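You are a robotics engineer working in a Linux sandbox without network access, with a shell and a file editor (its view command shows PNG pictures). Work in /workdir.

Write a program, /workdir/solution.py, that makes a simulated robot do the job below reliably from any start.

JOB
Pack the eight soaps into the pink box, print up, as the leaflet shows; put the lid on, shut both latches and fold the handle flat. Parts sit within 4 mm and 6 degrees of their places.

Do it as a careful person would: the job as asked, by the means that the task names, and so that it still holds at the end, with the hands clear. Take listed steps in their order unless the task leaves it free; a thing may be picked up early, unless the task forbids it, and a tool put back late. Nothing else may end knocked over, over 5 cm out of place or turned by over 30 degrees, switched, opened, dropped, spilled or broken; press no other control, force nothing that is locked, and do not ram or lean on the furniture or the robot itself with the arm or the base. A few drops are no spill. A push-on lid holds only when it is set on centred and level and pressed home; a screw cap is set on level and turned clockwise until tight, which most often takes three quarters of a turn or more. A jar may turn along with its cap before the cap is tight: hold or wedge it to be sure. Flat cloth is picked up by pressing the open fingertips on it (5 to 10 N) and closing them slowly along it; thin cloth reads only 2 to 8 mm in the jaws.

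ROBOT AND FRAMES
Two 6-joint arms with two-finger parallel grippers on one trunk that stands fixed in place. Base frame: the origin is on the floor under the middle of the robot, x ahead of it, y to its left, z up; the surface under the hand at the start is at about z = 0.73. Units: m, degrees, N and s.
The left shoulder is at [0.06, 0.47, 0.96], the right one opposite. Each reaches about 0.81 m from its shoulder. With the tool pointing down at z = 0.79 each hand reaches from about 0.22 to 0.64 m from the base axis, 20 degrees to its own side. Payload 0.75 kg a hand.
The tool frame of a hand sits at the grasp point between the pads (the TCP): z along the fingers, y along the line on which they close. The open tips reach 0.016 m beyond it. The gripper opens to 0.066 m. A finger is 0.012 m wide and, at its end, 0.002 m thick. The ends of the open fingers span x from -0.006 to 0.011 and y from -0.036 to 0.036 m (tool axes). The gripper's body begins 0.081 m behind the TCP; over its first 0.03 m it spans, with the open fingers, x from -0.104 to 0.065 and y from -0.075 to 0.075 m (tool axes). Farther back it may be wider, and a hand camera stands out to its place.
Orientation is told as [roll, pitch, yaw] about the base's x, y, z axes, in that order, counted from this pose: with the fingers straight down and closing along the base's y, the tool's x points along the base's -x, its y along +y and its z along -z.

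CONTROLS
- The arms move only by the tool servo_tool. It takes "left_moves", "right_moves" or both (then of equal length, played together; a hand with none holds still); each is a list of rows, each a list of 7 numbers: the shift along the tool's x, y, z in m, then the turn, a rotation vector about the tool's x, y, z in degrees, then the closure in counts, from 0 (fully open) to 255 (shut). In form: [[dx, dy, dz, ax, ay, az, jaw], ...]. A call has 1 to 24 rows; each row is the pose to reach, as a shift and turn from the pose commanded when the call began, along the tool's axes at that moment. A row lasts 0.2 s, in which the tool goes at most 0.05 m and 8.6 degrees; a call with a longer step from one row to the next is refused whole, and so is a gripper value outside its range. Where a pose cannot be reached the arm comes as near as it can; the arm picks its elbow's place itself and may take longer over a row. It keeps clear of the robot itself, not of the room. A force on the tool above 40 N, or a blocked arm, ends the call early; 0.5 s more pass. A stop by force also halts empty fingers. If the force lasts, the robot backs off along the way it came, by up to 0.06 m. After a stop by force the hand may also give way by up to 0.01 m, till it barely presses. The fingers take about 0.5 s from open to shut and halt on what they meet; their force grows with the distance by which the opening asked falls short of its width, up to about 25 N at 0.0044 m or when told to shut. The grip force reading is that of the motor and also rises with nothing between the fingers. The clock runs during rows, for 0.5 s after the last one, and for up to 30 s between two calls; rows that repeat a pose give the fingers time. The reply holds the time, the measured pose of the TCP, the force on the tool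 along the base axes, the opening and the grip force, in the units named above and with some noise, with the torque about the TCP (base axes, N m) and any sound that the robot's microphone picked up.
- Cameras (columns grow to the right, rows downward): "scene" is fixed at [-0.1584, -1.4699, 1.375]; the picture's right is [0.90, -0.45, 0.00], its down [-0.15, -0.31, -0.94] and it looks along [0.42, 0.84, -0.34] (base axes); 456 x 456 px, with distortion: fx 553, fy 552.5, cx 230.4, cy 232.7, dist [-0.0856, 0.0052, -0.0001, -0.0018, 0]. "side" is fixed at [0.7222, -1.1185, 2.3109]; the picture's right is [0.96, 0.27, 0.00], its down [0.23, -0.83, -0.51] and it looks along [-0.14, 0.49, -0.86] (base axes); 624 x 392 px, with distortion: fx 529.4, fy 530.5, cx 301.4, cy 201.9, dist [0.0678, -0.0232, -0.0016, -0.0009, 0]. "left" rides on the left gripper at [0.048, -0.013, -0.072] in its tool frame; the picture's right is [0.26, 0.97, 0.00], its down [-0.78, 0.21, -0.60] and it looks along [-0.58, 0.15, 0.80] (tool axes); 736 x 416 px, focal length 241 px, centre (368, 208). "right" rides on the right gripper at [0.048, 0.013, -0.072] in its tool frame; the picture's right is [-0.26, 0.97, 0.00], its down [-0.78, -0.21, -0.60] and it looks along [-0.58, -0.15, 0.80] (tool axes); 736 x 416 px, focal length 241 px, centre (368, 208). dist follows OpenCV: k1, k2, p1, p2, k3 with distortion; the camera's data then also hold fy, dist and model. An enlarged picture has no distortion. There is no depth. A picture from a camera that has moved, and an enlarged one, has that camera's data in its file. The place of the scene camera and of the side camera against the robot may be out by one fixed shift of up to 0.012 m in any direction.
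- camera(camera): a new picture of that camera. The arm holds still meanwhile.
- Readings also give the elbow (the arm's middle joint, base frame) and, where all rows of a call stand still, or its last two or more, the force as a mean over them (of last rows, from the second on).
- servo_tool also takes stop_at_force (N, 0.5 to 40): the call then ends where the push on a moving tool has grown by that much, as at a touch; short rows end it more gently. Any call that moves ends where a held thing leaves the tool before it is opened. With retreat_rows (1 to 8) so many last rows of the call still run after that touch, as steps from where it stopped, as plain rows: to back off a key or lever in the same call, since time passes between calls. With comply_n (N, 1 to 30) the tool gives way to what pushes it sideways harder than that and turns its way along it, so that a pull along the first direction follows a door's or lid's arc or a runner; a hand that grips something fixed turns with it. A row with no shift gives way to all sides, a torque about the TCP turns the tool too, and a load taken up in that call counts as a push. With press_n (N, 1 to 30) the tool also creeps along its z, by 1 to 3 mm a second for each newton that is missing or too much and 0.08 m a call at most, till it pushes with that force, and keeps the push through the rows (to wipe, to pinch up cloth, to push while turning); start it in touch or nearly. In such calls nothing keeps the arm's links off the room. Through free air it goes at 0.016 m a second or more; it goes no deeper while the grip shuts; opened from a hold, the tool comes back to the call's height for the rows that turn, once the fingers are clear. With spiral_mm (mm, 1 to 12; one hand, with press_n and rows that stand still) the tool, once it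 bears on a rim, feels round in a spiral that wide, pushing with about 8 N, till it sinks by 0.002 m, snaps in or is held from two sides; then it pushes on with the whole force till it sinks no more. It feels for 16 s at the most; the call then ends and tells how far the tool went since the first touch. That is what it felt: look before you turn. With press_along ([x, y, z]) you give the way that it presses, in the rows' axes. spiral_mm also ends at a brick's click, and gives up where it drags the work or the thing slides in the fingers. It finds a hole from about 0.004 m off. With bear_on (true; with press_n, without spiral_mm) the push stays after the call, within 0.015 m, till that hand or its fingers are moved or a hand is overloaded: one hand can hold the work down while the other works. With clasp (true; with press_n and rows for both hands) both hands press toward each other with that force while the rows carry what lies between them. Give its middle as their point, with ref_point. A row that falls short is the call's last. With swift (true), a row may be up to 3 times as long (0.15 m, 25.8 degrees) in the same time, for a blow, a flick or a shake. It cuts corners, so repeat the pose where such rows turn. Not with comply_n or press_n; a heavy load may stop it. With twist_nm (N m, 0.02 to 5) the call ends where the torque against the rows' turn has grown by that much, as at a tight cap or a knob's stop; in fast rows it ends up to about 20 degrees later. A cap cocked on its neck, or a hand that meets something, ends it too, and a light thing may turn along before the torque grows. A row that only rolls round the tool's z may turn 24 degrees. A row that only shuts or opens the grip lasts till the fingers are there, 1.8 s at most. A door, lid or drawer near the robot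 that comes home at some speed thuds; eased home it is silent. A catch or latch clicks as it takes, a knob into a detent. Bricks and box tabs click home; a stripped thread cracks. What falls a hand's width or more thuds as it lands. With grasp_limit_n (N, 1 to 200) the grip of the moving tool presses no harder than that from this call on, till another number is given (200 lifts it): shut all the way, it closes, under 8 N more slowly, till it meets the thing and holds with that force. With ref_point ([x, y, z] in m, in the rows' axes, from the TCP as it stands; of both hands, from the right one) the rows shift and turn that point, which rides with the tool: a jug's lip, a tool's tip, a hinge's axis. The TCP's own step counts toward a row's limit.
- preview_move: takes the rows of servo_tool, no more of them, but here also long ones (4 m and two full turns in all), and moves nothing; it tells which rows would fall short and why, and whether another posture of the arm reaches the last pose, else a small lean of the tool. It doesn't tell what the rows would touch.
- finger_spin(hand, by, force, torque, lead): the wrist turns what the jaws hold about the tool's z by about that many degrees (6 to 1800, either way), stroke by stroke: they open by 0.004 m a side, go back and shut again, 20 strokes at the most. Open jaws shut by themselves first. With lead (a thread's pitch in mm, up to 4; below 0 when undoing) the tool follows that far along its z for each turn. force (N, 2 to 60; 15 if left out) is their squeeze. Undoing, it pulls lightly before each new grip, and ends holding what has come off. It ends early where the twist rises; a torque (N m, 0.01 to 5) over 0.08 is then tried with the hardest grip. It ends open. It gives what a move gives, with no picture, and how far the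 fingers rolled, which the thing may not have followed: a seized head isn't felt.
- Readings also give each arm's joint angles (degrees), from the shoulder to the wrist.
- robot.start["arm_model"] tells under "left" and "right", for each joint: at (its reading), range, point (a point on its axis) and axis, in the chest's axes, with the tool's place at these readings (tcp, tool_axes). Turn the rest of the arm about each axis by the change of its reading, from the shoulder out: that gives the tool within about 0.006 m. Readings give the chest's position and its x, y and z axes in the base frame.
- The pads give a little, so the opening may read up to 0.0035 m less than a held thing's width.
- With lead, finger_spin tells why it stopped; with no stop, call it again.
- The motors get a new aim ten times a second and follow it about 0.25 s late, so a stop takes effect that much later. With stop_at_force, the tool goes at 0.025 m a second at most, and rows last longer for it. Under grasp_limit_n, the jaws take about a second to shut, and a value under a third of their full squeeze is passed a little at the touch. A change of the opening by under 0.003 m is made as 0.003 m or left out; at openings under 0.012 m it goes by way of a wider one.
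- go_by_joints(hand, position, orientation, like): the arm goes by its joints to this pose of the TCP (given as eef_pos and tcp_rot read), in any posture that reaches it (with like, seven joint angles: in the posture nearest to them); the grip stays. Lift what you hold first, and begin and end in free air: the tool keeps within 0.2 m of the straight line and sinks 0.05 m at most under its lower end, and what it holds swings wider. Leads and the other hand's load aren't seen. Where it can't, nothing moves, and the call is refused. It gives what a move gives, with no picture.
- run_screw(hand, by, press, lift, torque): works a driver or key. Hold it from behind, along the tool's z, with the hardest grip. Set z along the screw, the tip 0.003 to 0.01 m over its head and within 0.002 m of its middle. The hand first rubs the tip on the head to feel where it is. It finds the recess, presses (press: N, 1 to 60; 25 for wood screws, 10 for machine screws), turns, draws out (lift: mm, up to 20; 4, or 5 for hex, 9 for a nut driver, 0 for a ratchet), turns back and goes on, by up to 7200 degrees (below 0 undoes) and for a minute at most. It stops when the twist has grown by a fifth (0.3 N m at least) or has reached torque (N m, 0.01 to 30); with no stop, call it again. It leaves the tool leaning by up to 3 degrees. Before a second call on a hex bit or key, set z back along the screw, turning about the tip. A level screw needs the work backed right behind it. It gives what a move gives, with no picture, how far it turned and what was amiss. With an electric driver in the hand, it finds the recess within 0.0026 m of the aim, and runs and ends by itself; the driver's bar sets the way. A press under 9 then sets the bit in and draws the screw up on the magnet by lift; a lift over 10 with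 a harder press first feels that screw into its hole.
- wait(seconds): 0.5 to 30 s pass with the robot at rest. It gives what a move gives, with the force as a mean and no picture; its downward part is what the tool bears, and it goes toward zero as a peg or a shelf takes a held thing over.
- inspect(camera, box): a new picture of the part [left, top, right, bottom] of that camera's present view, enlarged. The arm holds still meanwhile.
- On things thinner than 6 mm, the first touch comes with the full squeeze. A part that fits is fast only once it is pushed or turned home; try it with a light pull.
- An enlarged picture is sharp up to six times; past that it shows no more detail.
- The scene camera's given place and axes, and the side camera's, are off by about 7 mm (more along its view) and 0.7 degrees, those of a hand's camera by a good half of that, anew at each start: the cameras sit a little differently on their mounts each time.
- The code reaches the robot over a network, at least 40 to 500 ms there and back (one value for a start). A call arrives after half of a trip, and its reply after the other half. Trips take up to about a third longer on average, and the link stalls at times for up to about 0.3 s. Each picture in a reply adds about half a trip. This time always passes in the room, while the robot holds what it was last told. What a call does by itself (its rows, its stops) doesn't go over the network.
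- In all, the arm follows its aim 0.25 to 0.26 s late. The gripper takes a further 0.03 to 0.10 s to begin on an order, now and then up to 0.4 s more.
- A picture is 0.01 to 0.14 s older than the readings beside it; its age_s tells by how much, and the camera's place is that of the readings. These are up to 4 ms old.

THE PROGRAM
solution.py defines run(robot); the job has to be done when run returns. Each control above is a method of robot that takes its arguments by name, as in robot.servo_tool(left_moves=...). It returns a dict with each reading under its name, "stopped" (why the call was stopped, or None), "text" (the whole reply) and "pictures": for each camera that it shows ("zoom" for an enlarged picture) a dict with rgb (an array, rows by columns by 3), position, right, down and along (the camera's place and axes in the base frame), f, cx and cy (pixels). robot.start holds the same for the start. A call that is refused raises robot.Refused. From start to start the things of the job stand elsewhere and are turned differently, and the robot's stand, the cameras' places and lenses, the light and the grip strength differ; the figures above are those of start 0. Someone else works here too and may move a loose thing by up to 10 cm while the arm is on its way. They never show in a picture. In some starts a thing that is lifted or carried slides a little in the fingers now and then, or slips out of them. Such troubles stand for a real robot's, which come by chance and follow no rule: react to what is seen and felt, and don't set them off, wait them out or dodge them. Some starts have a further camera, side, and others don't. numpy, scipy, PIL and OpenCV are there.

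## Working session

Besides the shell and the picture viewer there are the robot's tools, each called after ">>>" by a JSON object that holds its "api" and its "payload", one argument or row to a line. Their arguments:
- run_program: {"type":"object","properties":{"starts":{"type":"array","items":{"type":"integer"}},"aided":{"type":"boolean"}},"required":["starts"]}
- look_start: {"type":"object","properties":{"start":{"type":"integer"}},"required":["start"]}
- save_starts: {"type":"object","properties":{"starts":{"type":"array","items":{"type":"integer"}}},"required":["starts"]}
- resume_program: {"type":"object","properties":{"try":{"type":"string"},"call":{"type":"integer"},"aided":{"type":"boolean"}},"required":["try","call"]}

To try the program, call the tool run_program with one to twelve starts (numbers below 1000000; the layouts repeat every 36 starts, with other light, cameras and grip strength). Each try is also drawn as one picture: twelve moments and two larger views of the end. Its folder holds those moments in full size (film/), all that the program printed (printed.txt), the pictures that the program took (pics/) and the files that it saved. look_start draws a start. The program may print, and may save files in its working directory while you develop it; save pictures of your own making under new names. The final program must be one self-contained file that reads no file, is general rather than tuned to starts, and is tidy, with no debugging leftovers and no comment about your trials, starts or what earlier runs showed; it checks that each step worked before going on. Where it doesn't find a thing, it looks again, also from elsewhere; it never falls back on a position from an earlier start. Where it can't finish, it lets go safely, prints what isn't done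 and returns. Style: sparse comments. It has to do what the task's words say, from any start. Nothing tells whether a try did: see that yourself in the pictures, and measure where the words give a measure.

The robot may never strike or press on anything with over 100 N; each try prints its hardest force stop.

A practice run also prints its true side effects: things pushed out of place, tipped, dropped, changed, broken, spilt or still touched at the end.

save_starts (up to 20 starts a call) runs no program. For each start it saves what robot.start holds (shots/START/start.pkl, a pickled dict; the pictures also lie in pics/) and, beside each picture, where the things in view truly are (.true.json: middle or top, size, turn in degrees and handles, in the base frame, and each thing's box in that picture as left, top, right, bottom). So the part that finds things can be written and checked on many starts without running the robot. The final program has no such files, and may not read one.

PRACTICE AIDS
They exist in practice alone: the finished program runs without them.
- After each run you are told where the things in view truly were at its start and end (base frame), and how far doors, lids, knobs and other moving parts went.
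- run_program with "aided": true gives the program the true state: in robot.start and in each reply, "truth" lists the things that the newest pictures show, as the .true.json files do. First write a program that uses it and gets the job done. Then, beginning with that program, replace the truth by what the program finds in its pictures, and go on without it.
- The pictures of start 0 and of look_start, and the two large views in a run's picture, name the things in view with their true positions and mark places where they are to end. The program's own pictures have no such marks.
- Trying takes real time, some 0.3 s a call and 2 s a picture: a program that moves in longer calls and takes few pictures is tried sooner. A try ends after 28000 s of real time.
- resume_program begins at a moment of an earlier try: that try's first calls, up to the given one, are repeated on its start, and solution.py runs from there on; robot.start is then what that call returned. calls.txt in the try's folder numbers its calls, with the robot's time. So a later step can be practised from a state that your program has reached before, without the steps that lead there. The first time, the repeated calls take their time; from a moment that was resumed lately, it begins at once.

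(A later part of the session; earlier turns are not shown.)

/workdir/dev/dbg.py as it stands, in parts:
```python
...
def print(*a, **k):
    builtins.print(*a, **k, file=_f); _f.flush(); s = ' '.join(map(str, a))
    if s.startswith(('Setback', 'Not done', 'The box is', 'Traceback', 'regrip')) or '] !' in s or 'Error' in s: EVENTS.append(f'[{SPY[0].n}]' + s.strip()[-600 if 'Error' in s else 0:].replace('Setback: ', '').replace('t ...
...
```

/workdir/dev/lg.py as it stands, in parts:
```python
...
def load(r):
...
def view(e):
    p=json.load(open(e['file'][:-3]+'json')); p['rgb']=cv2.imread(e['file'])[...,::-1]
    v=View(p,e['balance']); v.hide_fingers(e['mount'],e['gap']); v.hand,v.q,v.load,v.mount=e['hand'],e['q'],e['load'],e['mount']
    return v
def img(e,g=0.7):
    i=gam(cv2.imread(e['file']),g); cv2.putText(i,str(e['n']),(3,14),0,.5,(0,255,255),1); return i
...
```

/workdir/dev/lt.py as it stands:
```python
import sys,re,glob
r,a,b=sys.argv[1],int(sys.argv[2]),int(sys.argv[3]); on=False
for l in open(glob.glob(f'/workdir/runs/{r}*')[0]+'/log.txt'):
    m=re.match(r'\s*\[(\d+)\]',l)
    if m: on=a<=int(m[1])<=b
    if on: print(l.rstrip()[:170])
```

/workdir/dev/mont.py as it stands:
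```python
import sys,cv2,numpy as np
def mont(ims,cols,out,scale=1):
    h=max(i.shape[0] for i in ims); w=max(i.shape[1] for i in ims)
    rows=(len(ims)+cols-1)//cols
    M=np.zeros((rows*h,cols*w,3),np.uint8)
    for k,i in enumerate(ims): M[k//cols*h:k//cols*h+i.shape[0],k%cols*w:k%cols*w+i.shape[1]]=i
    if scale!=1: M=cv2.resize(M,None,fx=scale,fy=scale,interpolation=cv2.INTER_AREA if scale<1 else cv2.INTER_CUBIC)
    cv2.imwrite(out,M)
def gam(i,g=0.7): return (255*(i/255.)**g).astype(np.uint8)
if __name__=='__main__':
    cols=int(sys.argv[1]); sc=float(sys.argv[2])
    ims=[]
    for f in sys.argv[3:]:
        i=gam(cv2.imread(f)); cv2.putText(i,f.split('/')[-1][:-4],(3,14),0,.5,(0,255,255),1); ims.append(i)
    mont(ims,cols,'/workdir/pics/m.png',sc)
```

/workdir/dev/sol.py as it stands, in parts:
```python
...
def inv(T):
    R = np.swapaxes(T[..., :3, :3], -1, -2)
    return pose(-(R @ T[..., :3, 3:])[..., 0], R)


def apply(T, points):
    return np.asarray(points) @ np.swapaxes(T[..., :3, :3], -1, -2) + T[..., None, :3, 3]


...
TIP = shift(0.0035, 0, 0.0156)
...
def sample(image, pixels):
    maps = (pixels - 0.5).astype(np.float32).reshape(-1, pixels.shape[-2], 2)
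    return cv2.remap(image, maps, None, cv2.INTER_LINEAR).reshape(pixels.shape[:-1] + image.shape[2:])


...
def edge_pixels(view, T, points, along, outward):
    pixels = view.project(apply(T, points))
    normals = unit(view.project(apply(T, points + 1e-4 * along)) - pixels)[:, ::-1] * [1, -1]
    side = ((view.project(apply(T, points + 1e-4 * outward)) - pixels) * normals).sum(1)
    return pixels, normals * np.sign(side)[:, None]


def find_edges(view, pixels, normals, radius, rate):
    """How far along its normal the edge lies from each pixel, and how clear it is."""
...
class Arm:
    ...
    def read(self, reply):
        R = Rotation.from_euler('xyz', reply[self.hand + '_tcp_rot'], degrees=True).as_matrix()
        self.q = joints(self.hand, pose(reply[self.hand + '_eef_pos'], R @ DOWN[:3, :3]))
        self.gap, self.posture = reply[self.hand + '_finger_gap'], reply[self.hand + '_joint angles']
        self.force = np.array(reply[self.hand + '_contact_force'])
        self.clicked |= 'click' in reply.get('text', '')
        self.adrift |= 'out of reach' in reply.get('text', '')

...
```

```bash
cd /workdir/dev && python lt.py 026_start136 530 625 | grep -v "^at " | cut -c1-220; grep -h "^lid rise" ../runs/026_*/log.txt
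```

```text
   [531] r sees
   [534] r sees
   [543] r sees   tip in lid [ 0.5  0.4 36.7] [  -0.     0.5 -180. ]
   [547] r sees   tip in lid [ 0.5  0.8 36.5] [  -0.1    0.6 -179.8]
   [551] r sees   tip in lid [ 0.5  1.  36.8] [  -0.1    0.5 -179.9]
   [555] r sees   tip in lid [ 0.5 -1.3 36.4] [   0.3    0.6 -179.9]
lid [  0.1   1.1 140.7] 0.5 [ 3.   0.7 15.2] [([0.423, -0.272, 0.88], 98.0, 0), ([0.425, -0.273, 0.805], 98.0, 0)]
-- checkpoint 557 cpu 140 wall 978
lid rise 2.3 0.4 1.0
   [561] r sees b1.00
-- checkpoint 561 cpu 140 wall 982
   [564] r sees b0.97
surprise 12 [ 1.7 -1.3 -1.1]
   [567] r sees b0.82
surprise 6 [ 0.7  0.5 -0.3]
stroke right 0 88 [-20.2899  28.6354  82.1514  60.8685 103.3971 -56.948 ]
   [572] r sees b0.93
surprise 23 [-2.  -0.5 -0.4]
   [586] ! heard: click
   [589] r sees b0.96
surprise 4 [ 3.4 -3.2 -1.1]
latch True False [('ll', 0.0), ('ch', 88.4), ('rl', 167.8), [0.424, -0.273, 97.0]]
-- checkpoint 589 cpu 141 wall 1014
   [593] l sees b0.83
surprise 17 [18.7  4.5  4.6]
   [596] l sees b0.68
surprise 5 [1.9 0.2 1.6]
stroke left 0 88 [ -50.8921   22.333    68.0715 -139.3519   51.8654   61.1035]
   [601] l sees b0.73
surprise 22 [-13.1   5.2  -0.2]
   [624] l sees
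surprise 105 [ 0.6 -0.  -2.3]
latch False None [('rl', 168.0), ('ch', 88.4), ('ll', 10.6), [0.425, -0.29, 98.0]]
Setback: a latch has not shut
lid rise 2.6 0.5 1.0
lid rise 0.8 0.2 1.0
lid rise 1.7 0.4 1.0
lid rise 1.8 0.3 1.0
lid rise 2.3 0.4 1.0
lid rise 1.9 0.4 1.0
lid rise 1.5 0.3 1.0
lid rise 2.1 0.4 1.0
lid rise 1.9 0.2 1.0
lid rise 1.2 0.3 1.0
```

```bash
cd /workdir/dev && python lt.py 026_start136 601 662 | cut -c1-150; cat pv.py; python pv.py 2 1.25 026_start136:593,596,601,624
```

```text
   [601] l sees b0.73
surprise 22 [-13.1   5.2  -0.2]
at (14, -33) [-0.5  0.  -0.7] [-2.7  2.1  2.2] [ 0.2 -0.7 -0.2  0.1  0.4 -0.1]
at (-3, -33) [ 1.4 -4.  -0. ] [-0.7  7.3  3.2] [-1.1 -0.7 -0.   0.3  0.5  0.6]
at (-3, -24) [-5.5 10.3 -1.1] [ 2.9 -3.4 -2.6] [-0.2  2.1  0.5 -0.5  0.1  0.7]
at (14, -33) [ 0.2 -1.1 -1.3] [ 1.6 -2.2 -2.5] [ 0.1  1.8  0.3 -0.5  0.1  0.7]
at (-3, -33) [-0.3  1.4 -0.5] [-3.   2.4  2.6] [ 0.2 -0.6 -0.2 -0.1  0.9  0.7]
at (0, -23) [ 0.5  0.3 -3.9] [ 3.3 -3.  -3.8] [ 0.1  2.3  0.7 -0.3 -0.1  0.4]
at (9, -17) [ 0.8  0.2 -1.2] [ 3.5 -4.4 -4. ] [ 0.2  2.2  0.4 -0.1  0.2  0.1]
at (16, -8) [ 0.4  0.2 -2.2] [ 3.1 -3.6 -3.2] [ 0.1  2.2  0.7 -0.1 -0.4  0.1]
at (19, 4) [ 1.4  0.6 -1.4] [ 2.4 -3.7 -3.8] [ 0.   2.   0.4 -0.2 -0.6  0. ]
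at (16, 13) [ 0.7  0.9 -2.2] [-0.7  0.  -3.5] [-0.2  1.8 -0.3 -0.4  0.   0.4]
at (11, 18) [-0.  -0.6 -0.6] [ 0.1  0.3 -2.6] [-0.1  1.8 -0.2 -0.5  0.1  0.1]
at (6, 18) [-0.8 -1.2  0.2] [-3.5  3.8  1.6] [-0.1 -0.5  0.  -0.3  0.1  0.4]
at (1, 18) [-0.   0.1 -0.4] [-3.1  3.6  1.9] [-0.2 -0.5 -0.  -0.  -0.2  0.2]
at (-4, 18) [-0.4 -1.1  0.3] [-3.1  3.2  0.7] [-0.1 -0.5 -0.  -0.5  0.1  0.4]
   [624] l sees
surprise 105 [ 0.6 -0.  -2.3]
latch False None [('rl', 168.0), ('ch', 88.4), ('ll', 10.6), [0.425, -0.29, 98.0]]
Setback: a latch has not shut
   [627] l sees
surprise 51 [ 0.6  0.2 -1.1]
   [630] l sees b0.91
surprise 34 [ 13.2 -11.7 -14.7]
   [633] l sees b0.78
surprise 12 [-9.6  6.1 -0.3]
stroke left 0 88 [ -49.4794   20.396    63.0505 -131.7819   49.767    54.4254]
   [637] l sees b0.76
surprise 8 [2.8 1.9 1.3]
at (14, -33) [0.3 0.5 2. ] [-3.9  3.3  2. ] [-0.  -0.6 -0.4  0.4 -0.2 -0.2]
at (-3, -33) [ 0.7 -4.7  1.1] [-1.2 10.7  4.9] [-1.  -0.7 -0.   0.2  0.   0.1]
at (-3, -24) [-0.3  3.6 -6.1] [ 4.8 -2.7 -3.4] [-0.7  2.   0.2 -0.3  0.3  0.1]
at (7, -22) [ 0.4 -1.3 -1.3] [ 3.2 -3.9 -3.1] [ 0.1  2.   0.6 -0.5  0.3  0.6]
at (16, -17) [-0. -1. -2.] [ 3.8 -4.  -3.2] [ 0.2  2.   0.6 -0.4  0.5  0.5]
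at (22, -25) [ 0.3 -1.4 -0.2] [ 0.9 -0.7  1. ] [ 0.1 -0.5  0.6 -0.4  0.2  0.6]
at (14, -33) [-4.4  9.8 -2.2] [-2.4  4.   1.9] [ 0.  -0.6 -0.5  0.2 -0.2 -0.1]
at (14, -33) [ 0.2 -1.4  0.5] [-3.3  3.2  1.4] [ 0.2 -0.6 -0.4 -0.1  0.6  0.1]
at (-3, -33) [-0.7 -1.4 -1.6] [-1.8  3.4  2.4] [ 0.1 -0.5 -0.  -0.2 -0.2  0.3]
at (0, -23) [ 0.   1.1 -2.8] [ 2.9 -4.5 -3.5] [ 0.2  2.   0.3 -0.1  0.4  0.3]
at (9, -17) [-1.   1.8 -3.3] [ 3.9 -4.2 -2.9] [ 0.2  2.2  0.7 -0.2  0.4  0.7]
at (16, -8) [-0.3  1.  -2.3] [ 4.3 -4.1 -2.5] [ 0.1  2.   0.6 -0.6  0.3  0.5]
at (19, 4) [-0.2  1.2 -3.2] [ 3.1 -3.6 -3.1] [ 0.2  2.   0.3  0.3 -0.4 -0.3]
at (16, 13) [-1.5  6.1 -5.5] [-0.8  1.3 -3. ] [-0.   2.  -0.5  0.2 -0.1  0.1]
at (11, 18) [-0.2  1.1 -4.1] [-0.8  0.5 -2.6] [ 0.1  1.9 -0.  -0.7  0.1  0.6]
at (6, 18) [-2.2  4.6 -5. ] [-3.1  5.1  1.8] [-0.1 -0.5 -0.1 -0.2 -0.   0. ]
at (1, 18) [ 0.6  2.1 -6.1] [-2.4  4.1  1.3] [ 0.2 -0.6 -0.5  0.3 -0.3 -0.2]
at (-4, 18) [-1.3  4.9 -6.1] [-2.7  3.8  1.5] [-0.2 -0.4 -0.3  0.3 -0.3 -0.2]
   [661] l sees
surprise 47 [-0.6 -0.4  4. ]
latch False None [('rl', 168.0), ('ll', 10.7), ('ch', 88.4), [0.427, -0.302, 97.0]]
Setback: a latch has not shut
from lg import *
out=[]
for a in sys.argv[3:]:
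    s,ns=a.split(':'); L=load(s if '_' in s else '022_start'+s)
    for n in ns.split(','):
        e=L[int(n)]; i=img(e); v=view(e); cv2.putText(i,s,(60,14),0,.5,(0,255,255),1)
        for k,P,known in e['poses']:
            if abs(P[0,3])>.01: dots(i,v,inv(e['cam'])@P,FACE[k][::1 if k in('box','lid') else 5],(0,255,0) if known else (0,0,255))
        out.append(i)
mont(out,int(sys.argv[1]),'/workdir/pics/m.png',float(sys.argv[2]))
```

View /workdir/pics/m.png

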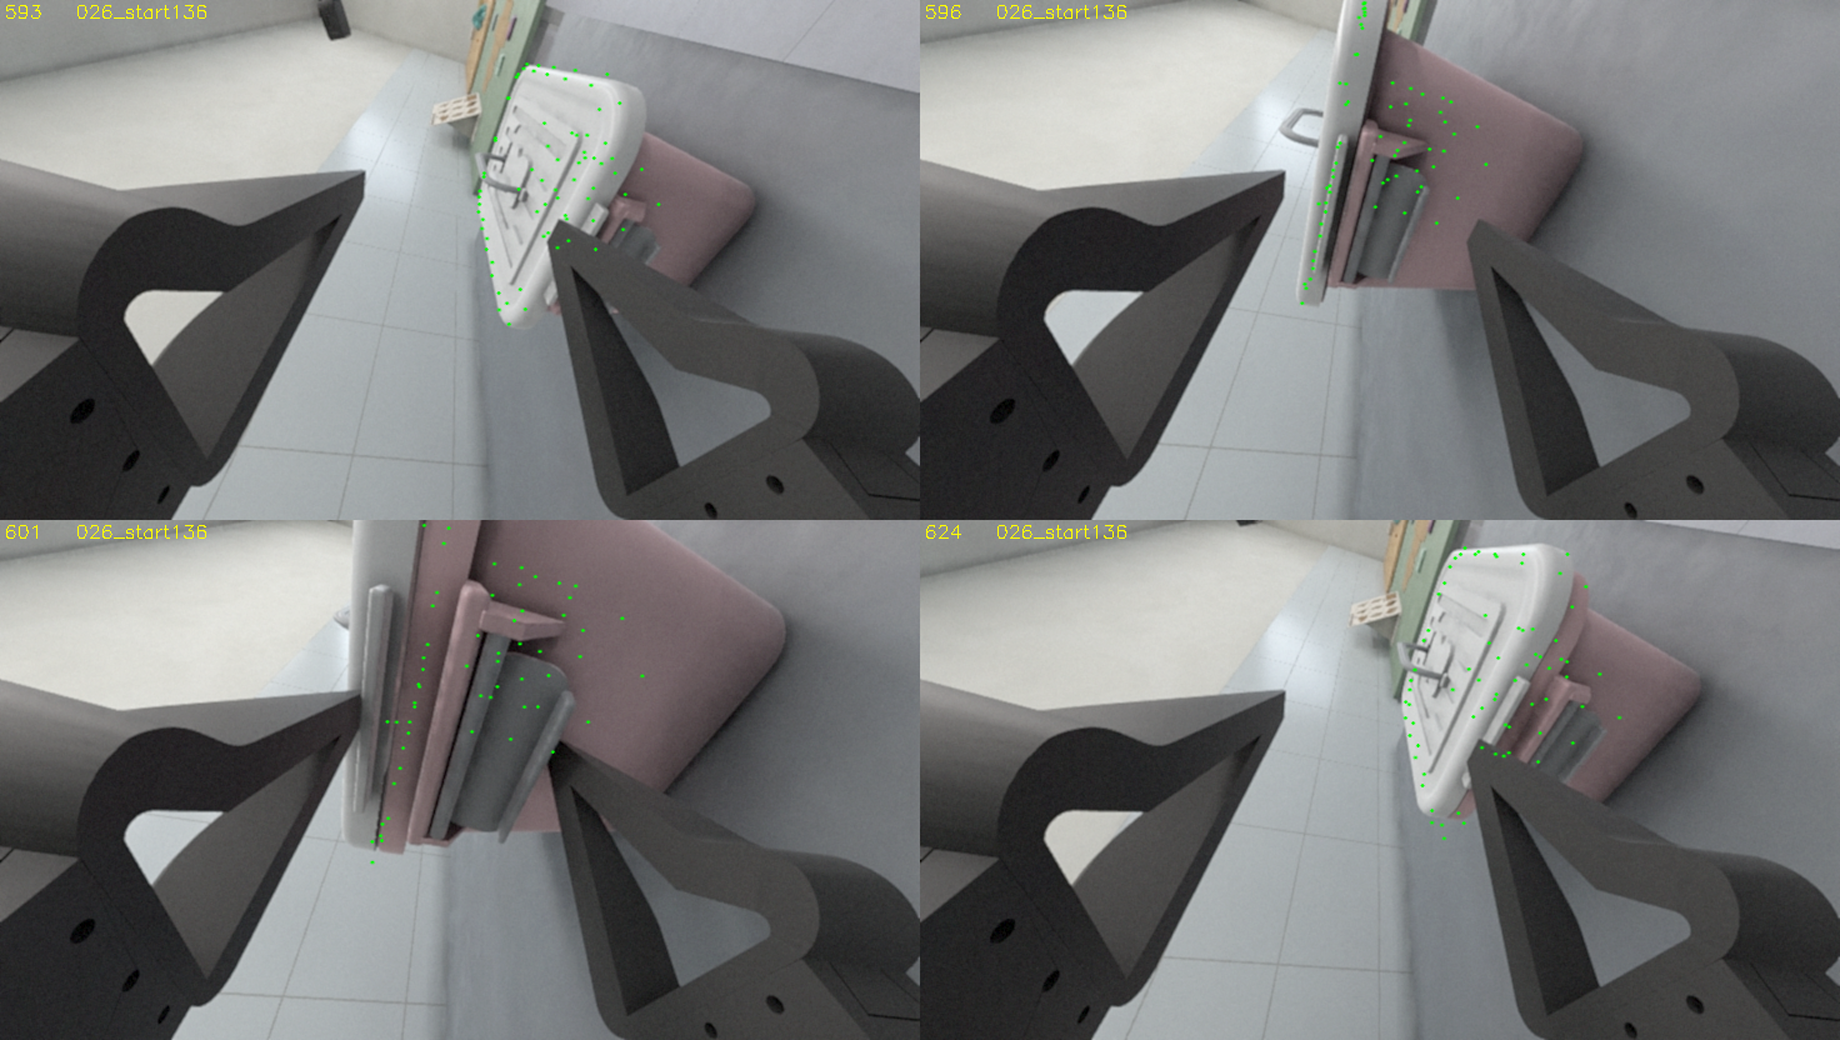

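```bash
cd /workdir/dev && for r in 140 143 146 147 122 123 127 128 139; do echo "== $r"; python - $r <<'EOF'
import sys,re
t=open(f'/workdir/runs/026_start{sys.argv[1]}/log.txt').read(); t=t[t.index('lid rise'):]
out=''
for l in t.split('\n'):
    if m:=re.match(r'\s+\[(\d+)\] (\w) sees ?(\S*)',l): out+=f' [{m[1]}{m[2]}] {m[3]}'
    elif m:=re.match(r'surprise (\d+) \[(.*)\]',l): out+=f' s{m[1]} ('+','.join(str(round(float(x))) for x in m[2].split())+')'
    elif l.startswith('stroke'): out+=' '+' '.join(l.split()[1:4])
    elif l.startswith('latch'): print(out,l[:17]); out=''
EOF
done; cat lg.py
```

```text
== 140
 [512r] b1.00 [514r] b0.91 s21 (6,-3,0) [516r] b0.80 s4 (1,-1,0) right 0 88 [521r] b0.94 s17 (-2,-1,-1) [537r] b0.92 s3 (3,-3,-2) latch True False 
 [541l] b1.00 s4 (-2,0,1) [544l] b0.71 s1 (2,1,-1) left 0 88 [549l] b0.82 s23 (2,0,-1) [566l] b0.99 s2 (-1,3,0) latch True False 
== 143
 [468r] b1.00 [471r] b0.87 s26 (-4,1,0) [474r] b0.77 s2 (0,1,2) right 0 88 [478r] b0.84 s18 (2,0,1) [495r] b0.96 s4 (-3,-1,-2) latch True False 
 [499l] b0.99 s7 (4,2,1) [502l] b0.76 s6 (-2,0,-1) left 0 88 [507l] b0.82 s22 (-3,0,-1) [521l] b0.98 s3 (3,0,0) latch False True 
 [523l] b0.97 s0 (-1,0,0) [526l] b0.60 s1 (-1,-1,-2) left 0 88 [531l] b0.88 s20 (-3,1,-1) [549l] b0.94 s1 (-1,-2,-2) latch True False 
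== 146
 [480r] b1.00 [483r] b0.88 s14 (4,-2,-1) [486r] b0.77 s5 (1,-2,0) right 0 88 [491r] b0.81 s22 (-2,-1,-1) [508r] b0.88 s2 (4,1,-2) latch True False 
 [512l] b0.91 s3 (-3,1,-1) [514l] b0.70 s4 (0,-2,-1) left 0 88 [519l] b0.87 s16 (2,-1,-2) [536l] b0.93 s3 (-1,2,0) latch True False 
== 147
 [442r] b1.00 [444r] b0.88 s10 (-2,1,-1) [446r] b0.79 s5 (2,3,1) right 0 88 [450r] b0.94 s22 (3,1,1) [465r] b0.89 s3 (-3,-1,-1) latch True False 
 [469l] b0.88 s2 (1,-1,-2) [472l] b0.65 s10 (0,2,0) left 0 88 [476l] b0.84 s17 (-3,1,0) [495l] b0.89 s3 (1,-4,-1) latch True False 
== 122
 [540r] b1.00 [543r] b0.97 s13 (-4,2,0) [546r] b0.92 s4 (-2,1,0) right 0 80 [551r] b0.54 s15 (2,1,1) [568r] b0.97 s1 (-1,2,-2) latch True False 
 [572l] b0.96 s6 (2,4,-1) [575l] b0.67 s2 (-2,0,0) left 0 88 [580l] b0.93 s26 (-4,0,-1) [598l] b0.95 s4 (2,1,-1) latch False True 
 [601l] b0.95 s0 (-1,1,0) [604l] b0.67 s3 (-2,-2,0) left 0 88 [609l] b0.87 s27 (-3,0,-1) [628l] b0.92 s1 (-2,-2,-2) latch True False 
== 123
 [476r] b1.00 [479r] b0.92 s9 (2,-1,1) [481r] b0.79 s4 (0,0,2) right 0 88 [486r] b0.97 s15 (-3,0,1) [503r] b0.92 s2 (2,-3,-1) latch True False 
 [506l] b1.00 s6 (-2,0,-1) [509l] b0.74 s1 (2,12,0) left 0 88 [514l] b0.96 s32 (2,-5,-1) [532l] b0.93 s9 (-2,-6,-2) latch True False 
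== 127
 [545r] b1.00 [547r] b0.97 s7 (2,0,0) [549r] b0.79 s3 (0,0,1) right 0 88 [553r] b0.84 s20 (-2,0,0) [569r] b0.96 s2 (3,-1,-2) latch True False 
 [572l] b0.93 s5 (-3,0,-1) [575l] b0.70 s3 (1,-1,-1) left 0 88 [580l] b0.94 s21 (2,-1,0) [593l] b0.90 s1 (-2,1,-1) latch False True 
 [596l] b0.89 s0 (0,0,0) [599l] b0.65 s1 (1,0,-1) left 0 88 [604l] b0.84 s24 (2,-1,-1) [622l] b0.90 s2 (-1,3,-1) latch True False 
== 128
 [533r] b1.00 [536r] b0.99 s18 (4,-1,3) [539r] b0.80 s2 (-1,1,2) right 0 88 [544r] b0.97 s16 (-3,0,1) [562r] b0.98 s4 (2,-2,1) latch True False 
 [566l] b0.91 s4 (-4,2,-1) [569l] b0.74 s3 (1,0,0) left 0 88 [573l] b0.54 s25 (2,2,0) [591l] b0.89 s1 (-1,-2,-2) latch False True 
 [594l] b0.92 s0 (1,0,-1) [597l] b0.73 s3 (1,0,0) left 0 88 [602l] b0.58 s25 (2,1,-1) [619l] b0.88 s1 (-2,-1,-2) latch True False 
== 139
 [574r] b1.00 [576r] b0.96 s24 (-2,3,-1) [579r] b0.79 s1 (-1,0,0) right 0 88 [583r] b0.90 s24 (2,1,0) [601r] b0.96 s4 (-3,2,-2) latch True False 
 [605l] b0.89 s8 (1,1,-2) [608l] b0.76 s4 (-1,-2,-1) left 0 88 [613l] b0.62 s22 (-2,-2,-1) [632l] b0.86 s3 (-4,-2,-2) latch False True 
 [635l] b0.89 s0 (0,-1,-1) [638l] b0.71 s3 (0,-2,0) left 0 88 [643l] b0.52 s21 (-2,-2,0) [658l] b0.87 s1 (1,2,-2) latch False True 
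 [660l] b0.87 s0 (-1,0,-1) [663l] b0.73 s4 (0,-2,0) left 0 88 [668l] b0.70 s1 (-26,17,-1) [683l] b0.84 s27 (10,-21,-2) latch True False 
import sys,os,pickle,glob,json
sys.path.insert(0,'/workdir/dev')
from sol import *
from mont import mont,gam
np.set_printoptions(suppress=True, precision=4, linewidth=170)
def rundir(r): return glob.glob(f'/workdir/runs/{r}*')[0]
def load(r):
    d=rundir(r); L=pickle.load(open(d+'/log.pkl','rb'))
    calls=[l.split() for l in open(d+'/calls.txt') if l[0].isdigit()]
    cams=[int(c[0]) for c in calls if c[3] in('camera','inspect')]
    files=sorted((f for f in glob.glob(d+'/pics/*.png') if not os.path.basename(f).startswith('000')),key=lambda f:int(os.path.basename(f).split('_')[0]))
    m=dict(zip(cams[::-1],files[::-1])); off=0
    off=cams[-1]-max(e['n'] for e in L) if int(calls[-1][0])>L[-1]['n']+60 else 0
    for e in L: e['file']=m.get(e['n']+off)
    return {e['n']:e for e in L}
def view(e):
    p=json.load(open(e['file'][:-3]+'json')); p['rgb']=cv2.imread(e['file'])[...,::-1]
    v=View(p,e['balance']); v.hide_fingers(e['mount'],e['gap']); v.hand,v.q,v.load,v.mount=e['hand'],e['q'],e['load'],e['mount']
    return v
def img(e,g=0.7):
    i=gam(cv2.imread(e['file']),g); cv2.putText(i,str(e['n']),(3,14),0,.5,(0,255,255),1); return i
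def dots(i,v,T,pts,c=(0,255,0)):
    P=apply(T,pts)
    for u in v.project(P[P[:,2]>0.01]):
        if np.abs(u).max()<3000: cv2.circle(i,tuple(np.round((u-.5)*16).astype(int)),12,c,-1,cv2.LINE_AA,4)
if __name__=='__main__':
    L=load(sys.argv[1]); mont([img(L[int(n)]) for n in sys.argv[4:]],int(sys.argv[2]),'/workdir/pics/m.png',float(sys.argv[3]))
```

```bash
cd /workdir/dev && cat > t57.py <<'EOF'
from lg import *
def draw(i,v,T,edges=closed_edges):
    pts,al,ou,rate=edges(inv(T)[:3,3]); px,nm=edge_pixels(v,T,pts,al,ou); off,cl=find_edges(v,px,nm,3,rate)
    ok=(sample(v.free,px)>.99)&(apply(T,pts)[:,2]>.02)
    for u,o,c in zip(px[ok],off[ok],cl[ok]):
        cv2.circle(i,tuple(np.round((u-.5)*16).astype(int)),16,(0,255,0) if c>.25 and abs(o)<1 else (0,160,255) if c>.25 else (0,0,255),-1,cv2.LINE_AA,4)
if __name__=='__main__':
    out=[]
    for a in sys.argv[3:]:
        s,ns=a.split(':'); L=load(s)
        for n in ns.split(','):
            e=L[int(n)]; i=img(e); v=view(e); cv2.putText(i,s,(260,14),0,.5,(0,255,255),1)
            T=e['seen'][0][1] if e['seen'] else inv(e['cam'])@e['poses'][0][1]
            draw(i,v,T); out.append(i[:,200:700])
    mont(out,int(sys.argv[1]),'/workdir/pics/m.png',float(sys.argv[2]))
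EOF
python t57.py 3 1.3 026_start136:593,596 026_start139:668,643 026_start123:509 026_start128:573
```

```text
(no output)
```

View /workdir/pics/m.png

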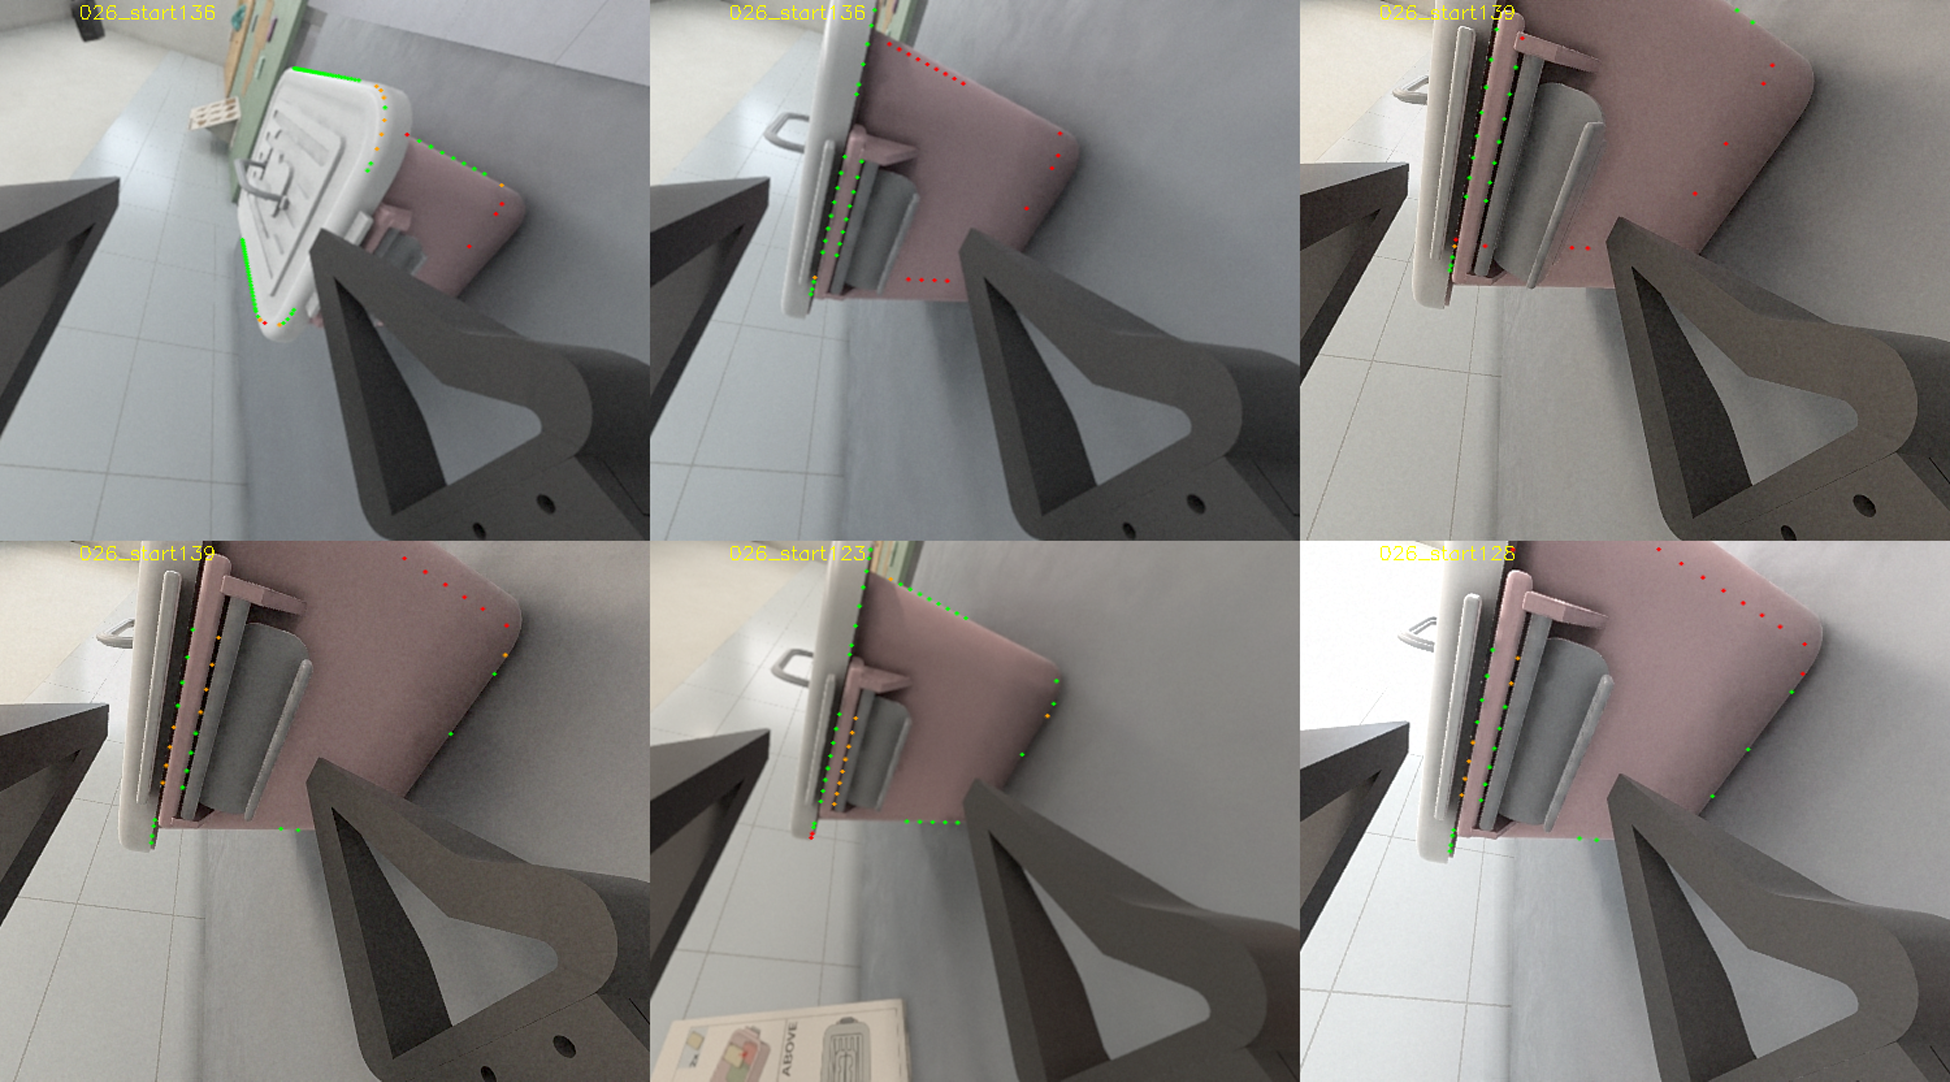

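```bash
cd /workdir/dev && for r in 143 122 127 128 139 140 146 147 123; do python - $r <<'EOF'
import sys,re
t=open(f'/workdir/runs/026_start{sys.argv[1]}/log.txt').read(); t=t[t.index('lid rise'):]
out=''
for l in t.split('\n'):
    if m:=re.match(r'at \((\S+), (\S+)\) \[(.*?)\] \[(.*?)\]',l):
        v=[float(x) for x in m[3].split()]; out+=f' {m[1]},{m[2]}:{v[0]:.0f}/{v[2]:.0f}'
    elif l.startswith('stroke'): out=l.split()[1][0]
    elif l.startswith('latch'): print(sys.argv[1],l[6:10],out.replace('-0/','0/').replace('/-0','/0'))
EOF
done
```

```text
143 True r 14,-33:0/-1 -3,-33:1/-1 -3,-24:0/-4 7,-22:3/-4 16,-17:4/-3 22,-25:2/0 14,-33:0/0 14,-33:0/0 -3,-33:0/0 0,-23:1/-2 9,-17:1/-1 16,-8:0/-2 19,4:0/-2 16,13:0/-1 11,18:0/-2
143 Fals l 14,-33:0/0 -3,-33:0/2 -3,-24:1/-4 7,-22:2/-4 16,-17:2/-3 22,-25:2/-2 14,-33:1/-1 14,-33:1/-1 -3,-33:2/-1 0,-23:3/-6 9,-17:2/-5 16,-8:2/-10
143 True l 14,-33:0/0 -3,-33:1/0 -3,-24:1/-3 7,-22:2/-2 16,-17:0/-2 22,-25:1/-1 14,-33:-1/1 14,-33:-1/1 -3,-33:-2/0 0,-23:0/-3 9,-17:1/-1 16,-8:2/-1 19,4:2/-2 16,13:2/-1 11,18:2/-2 6,18:2/2
122 True r 14,-33:1/1 -3,-33:1/0 -3,-24:1/-1 7,-22:-2/-4 16,-17:2/-2 22,-25:-1/1 14,-33:1/1 14,-33:1/1 -3,-33:2/0 0,-23:0/-1 9,-17:0/2 16,-8:-1/0 19,4:-1/1 16,13:0/0 11,18:0/-1
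122 Fals l 14,-33:0/-1 -3,-33:0/1 -3,-24:1/-7 7,-22:1/-6 16,-17:0/-5 22,-25:-1/1 14,-33:0/-2 14,-33:0/0 -3,-33:1/-2 0,-23:1/-5 9,-17:1/-6 16,-8:1/-10
122 True l 14,-33:-1/0 -3,-33:0/1 -3,-24:0/-4 7,-22:1/-4 16,-17:1/-5 22,-25:0/0 14,-33:0/-1 14,-33:0/-1 -3,-33:0/-1 0,-23:0/-4 9,-17:1/-3 16,-8:1/-4 19,4:1/-3 16,13:1/-4 11,18:2/-4 6,18:1/1
127 True r 14,-33:0/0 -3,-33:0/2 -3,-24:0/-2 7,-22:-2/-5 16,-17:1/-4 22,-25:-1/0 14,-33:-1/0 14,-33:-1/0 -3,-33:0/1 0,-23:0/-3 9,-17:-1/-1 16,-8:0/-1 19,4:0/-2 16,13:1/0 11,18:1/0
127 Fals l 14,-33:2/0 -3,-33:1/1 -3,-24:1/-4 7,-22:1/-4 16,-17:1/-3 22,-25:0/-1 14,-33:-1/0 14,-33:-1/0 -3,-33:0/1 0,-23:1/-4 9,-17:1/-6 16,-8:2/-10
127 True l 14,-33:0/1 -3,-33:0/-1 -3,-24:0/-3 7,-22:0/-3 16,-17:0/-2 22,-25:0/2 14,-33:0/1 14,-33:0/1 -3,-33:0/0 0,-23:1/-3 9,-17:0/-2 16,-8:0/-3 19,4:1/-3 16,13:0/-2 11,18:1/-3 6,18:2/0
128 True r 14,-33:0/-1 -3,-33:-1/0 -3,-24:-1/-4 7,-22:-1/-5 16,-17:2/-5 22,-25:-1/-1 14,-33:0/0 14,-33:0/0 -3,-33:1/0 0,-23:0/-2 9,-17:-1/0 16,-8:-1/-1 19,4:-2/-1 16,13:1/0 11,18:1/-1 6,18:3/0
128 Fals l 14,-33:-1/1 -3,-33:-1/1 -3,-24:0/-6 7,-22:0/-5 16,-17:0/-4 22,-25:0/0 14,-33:0/0 14,-33:0/0 -3,-33:-1/0 0,-23:0/-6 9,-17:0/-5 16,-8:2/-10
128 True l 14,-33:0/1 -3,-33:0/0 -3,-24:-1/-3 7,-22:0/-2 16,-17:-1/0 22,-25:0/4 14,-33:0/-1 14,-33:0/-1 -3,-33:0/-1 0,-23:0/-1 9,-17:0/0 16,-8:0/0 19,4:0/1 16,13:0/0 11,18:-1/0
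139 True r 14,-33:0/-1 -3,-33:1/1 -3,-24:0/-2 7,-22:-2/-5 16,-17:0/-5 22,-25:-2/0 14,-33:-1/1 14,-33:-1/1 -3,-33:-1/0 0,-23:1/-2 9,-17:-1/-2 16,-8:-2/-2 19,4:-1/-2 16,13:0/-1 11,18:0/-1
139 Fals l 14,-33:0/-1 -3,-33:0/-1 -3,-24:2/-4 7,-22:1/-5 16,-17:2/-5 22,-25:2/-4 14,-33:1/0 14,-33:1/0 -3,-33:1/-1 0,-23:2/-4 9,-17:2/-5 16,-8:1/-3 19,4:1/-2 16,13:1/-1 11,18:1/1 6,18:0/2 1,18:1/2 -4,18:2/2
139 Fals l 14,-33:0/1 -3,-33:0/1 -3,-24:2/-4 7,-22:2/-5 16,-17:2/-4 22,-25:1/-2 14,-33:0/1 14,-33:0/1 -3,-33:-1/1 0,-23:2/-4 9,-17:1/-5 16,-8:2/-10
139 True l 14,-33:0/0 -3,-33:1/-2 -3,-24:0/-10 14,-33:0/2 -3,-33:0/1 0,-23:0/-4 9,-17:2/-9 16,-8:2/1 19,4:2/-10
140 True r 14,-33:2/0 -3,-33:0/1 -3,-24:0/-2 7,-22:-2/-4 16,-17:0/-3 22,-25:-2/0 14,-33:1/0 14,-33:1/0 -3,-33:0/0 0,-23:-1/-2 9,-17:-2/0 16,-8:-2/-1 19,4:-1/0 16,13:0/-1 11,18:1/-1
140 True l 14,-33:2/-2 -3,-33:0/1 -3,-24:-1/-2 7,-22:-1/-3 16,-17:0/-3 22,-25:-1/5 14,-33:1/-2 14,-33:1/-2 -3,-33:0/-1 0,-23:1/-4 9,-17:1/-5 16,-8:0/2 19,4:0/2 16,13:1/-2 11,18:2/-1 6,18:2/2
146 True r 14,-33:-1/0 -3,-33:0/0 -3,-24:0/-2 7,-22:2/-3 16,-17:2/-3 22,-25:0/0 14,-33:0/-1 14,-33:0/-1 -3,-33:1/0 0,-23:0/-3 9,-17:1/0 16,-8:1/-1 19,4:1/0 16,13:1/-1 11,18:1/0
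146 True l 14,-33:0/0 -3,-33:0/0 -3,-24:0/-2 7,-22:1/-2 16,-17:1/-3 22,-25:1/0 14,-33:0/1 14,-33:0/1 -3,-33:0/0 0,-23:1/-5 9,-17:1/-3 16,-8:1/-1 19,4:1/-1 16,13:0/0 11,18:0/0
147 True r 14,-33:2/0 -3,-33:1/1 -3,-24:0/-2 7,-22:2/-4 16,-17:3/-2 22,-25:0/0 14,-33:-1/1 14,-33:-1/1 -3,-33:0/0 0,-23:1/-1 9,-17:0/0 16,-8:0/-1 19,4:-1/-1 16,13:1/0 11,18:1/0
147 True l 14,-33:0/0 -3,-33:0/-1 -3,-24:-1/-3 7,-22:0/-4 16,-17:1/-3 22,-25:-1/7 14,-33:0/-1 14,-33:0/-1 -3,-33:1/-1 0,-23:0/-4 9,-17:2/-5 16,-8:0/2 19,4:-1/1 16,13:1/-3 11,18:2/-3 6,18:3/-1
123 True r 14,-33:0/0 -3,-33:1/-2 -3,-24:0/-3 7,-22:-1/-5 16,-17:2/-4 22,-25:-1/0 14,-33:0/0 14,-33:0/0 -3,-33:0/1 0,-23:0/-3 9,-17:-1/-2 16,-8:0/-2 19,4:-1/-2 16,13:1/0 11,18:1/0
123 True l 14,-33:-1/-1 -3,-33:0/1 -3,-24:-1/-2 7,-22:-1/-4 16,-17:1/-5 22,-25:0/4 14,-33:-1/2 14,-33:-1/2 -3,-33:-1/1 0,-23:1/-5 9,-17:1/-8 16,-8:2/-4 19,4:0/-1 16,13:0/-3 11,18:0/-4
```

```bash
cd /workdir/dev && cat > ends.py <<'EOF'
from lg import *
import re
def endviews(pattern='02[246]_start*'):
    """(run, entry, kind) for views of the closed box taken with a level hand; kind 0 high, 1 low, 2 close"""
    out=[]
    for d in sorted(glob.glob('/workdir/runs/'+pattern)):
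        r=os.path.basename(d)
        if 'stroke' not in open(d+'/log.txt').read(): continue
        L=load(r); prev=None
        for n,e in L.items():
            if 'mount' not in e: continue
            tool=e['cam']@inv(e['mount'])
            if tool[2,2]>-0.35 and e['file']:
                z=tool[2,3]; B=e['poses'][0][1]; x=abs((inv(B)@tool@TIP)[0,3])
                e['run']=r; e['kind']=0 if z>0.92 else 1 if x>0.21 else 2; e['prev']=prev; out.append(e)
            prev=e
    return out
if __name__=='__main__':
    E=endviews()
    for e in E: e['prev']={k:e['prev'][k] for k in('poses','n')}; e.pop('x',None)
    pickle.dump(E,open('ends.pkl','wb'))
    import collections; print(collections.Counter((e['hand'],e['kind']) for e in E))
EOF
python ends.py; cat > t58.py <<'EOF'
from lg import *
E=pickle.load(open('ends.pkl','rb'))
sel=[e for e in E if e['kind']==2 and e['run'].startswith('026')]
out=[gam(cv2.imread(e['file']),0.7)[:,230:680] for e in (sel[0],sel[1],sel[4],sel[8])]
mont(out,2,'/workdir/pics/m.png',2.0)
EOF
python t58.py
```

```text
Counter({('left', 0): 101, ('left', 1): 55, ('right', 0): 52, ('left', 2): 45, ('right', 1): 26, ('right', 2): 26})
```

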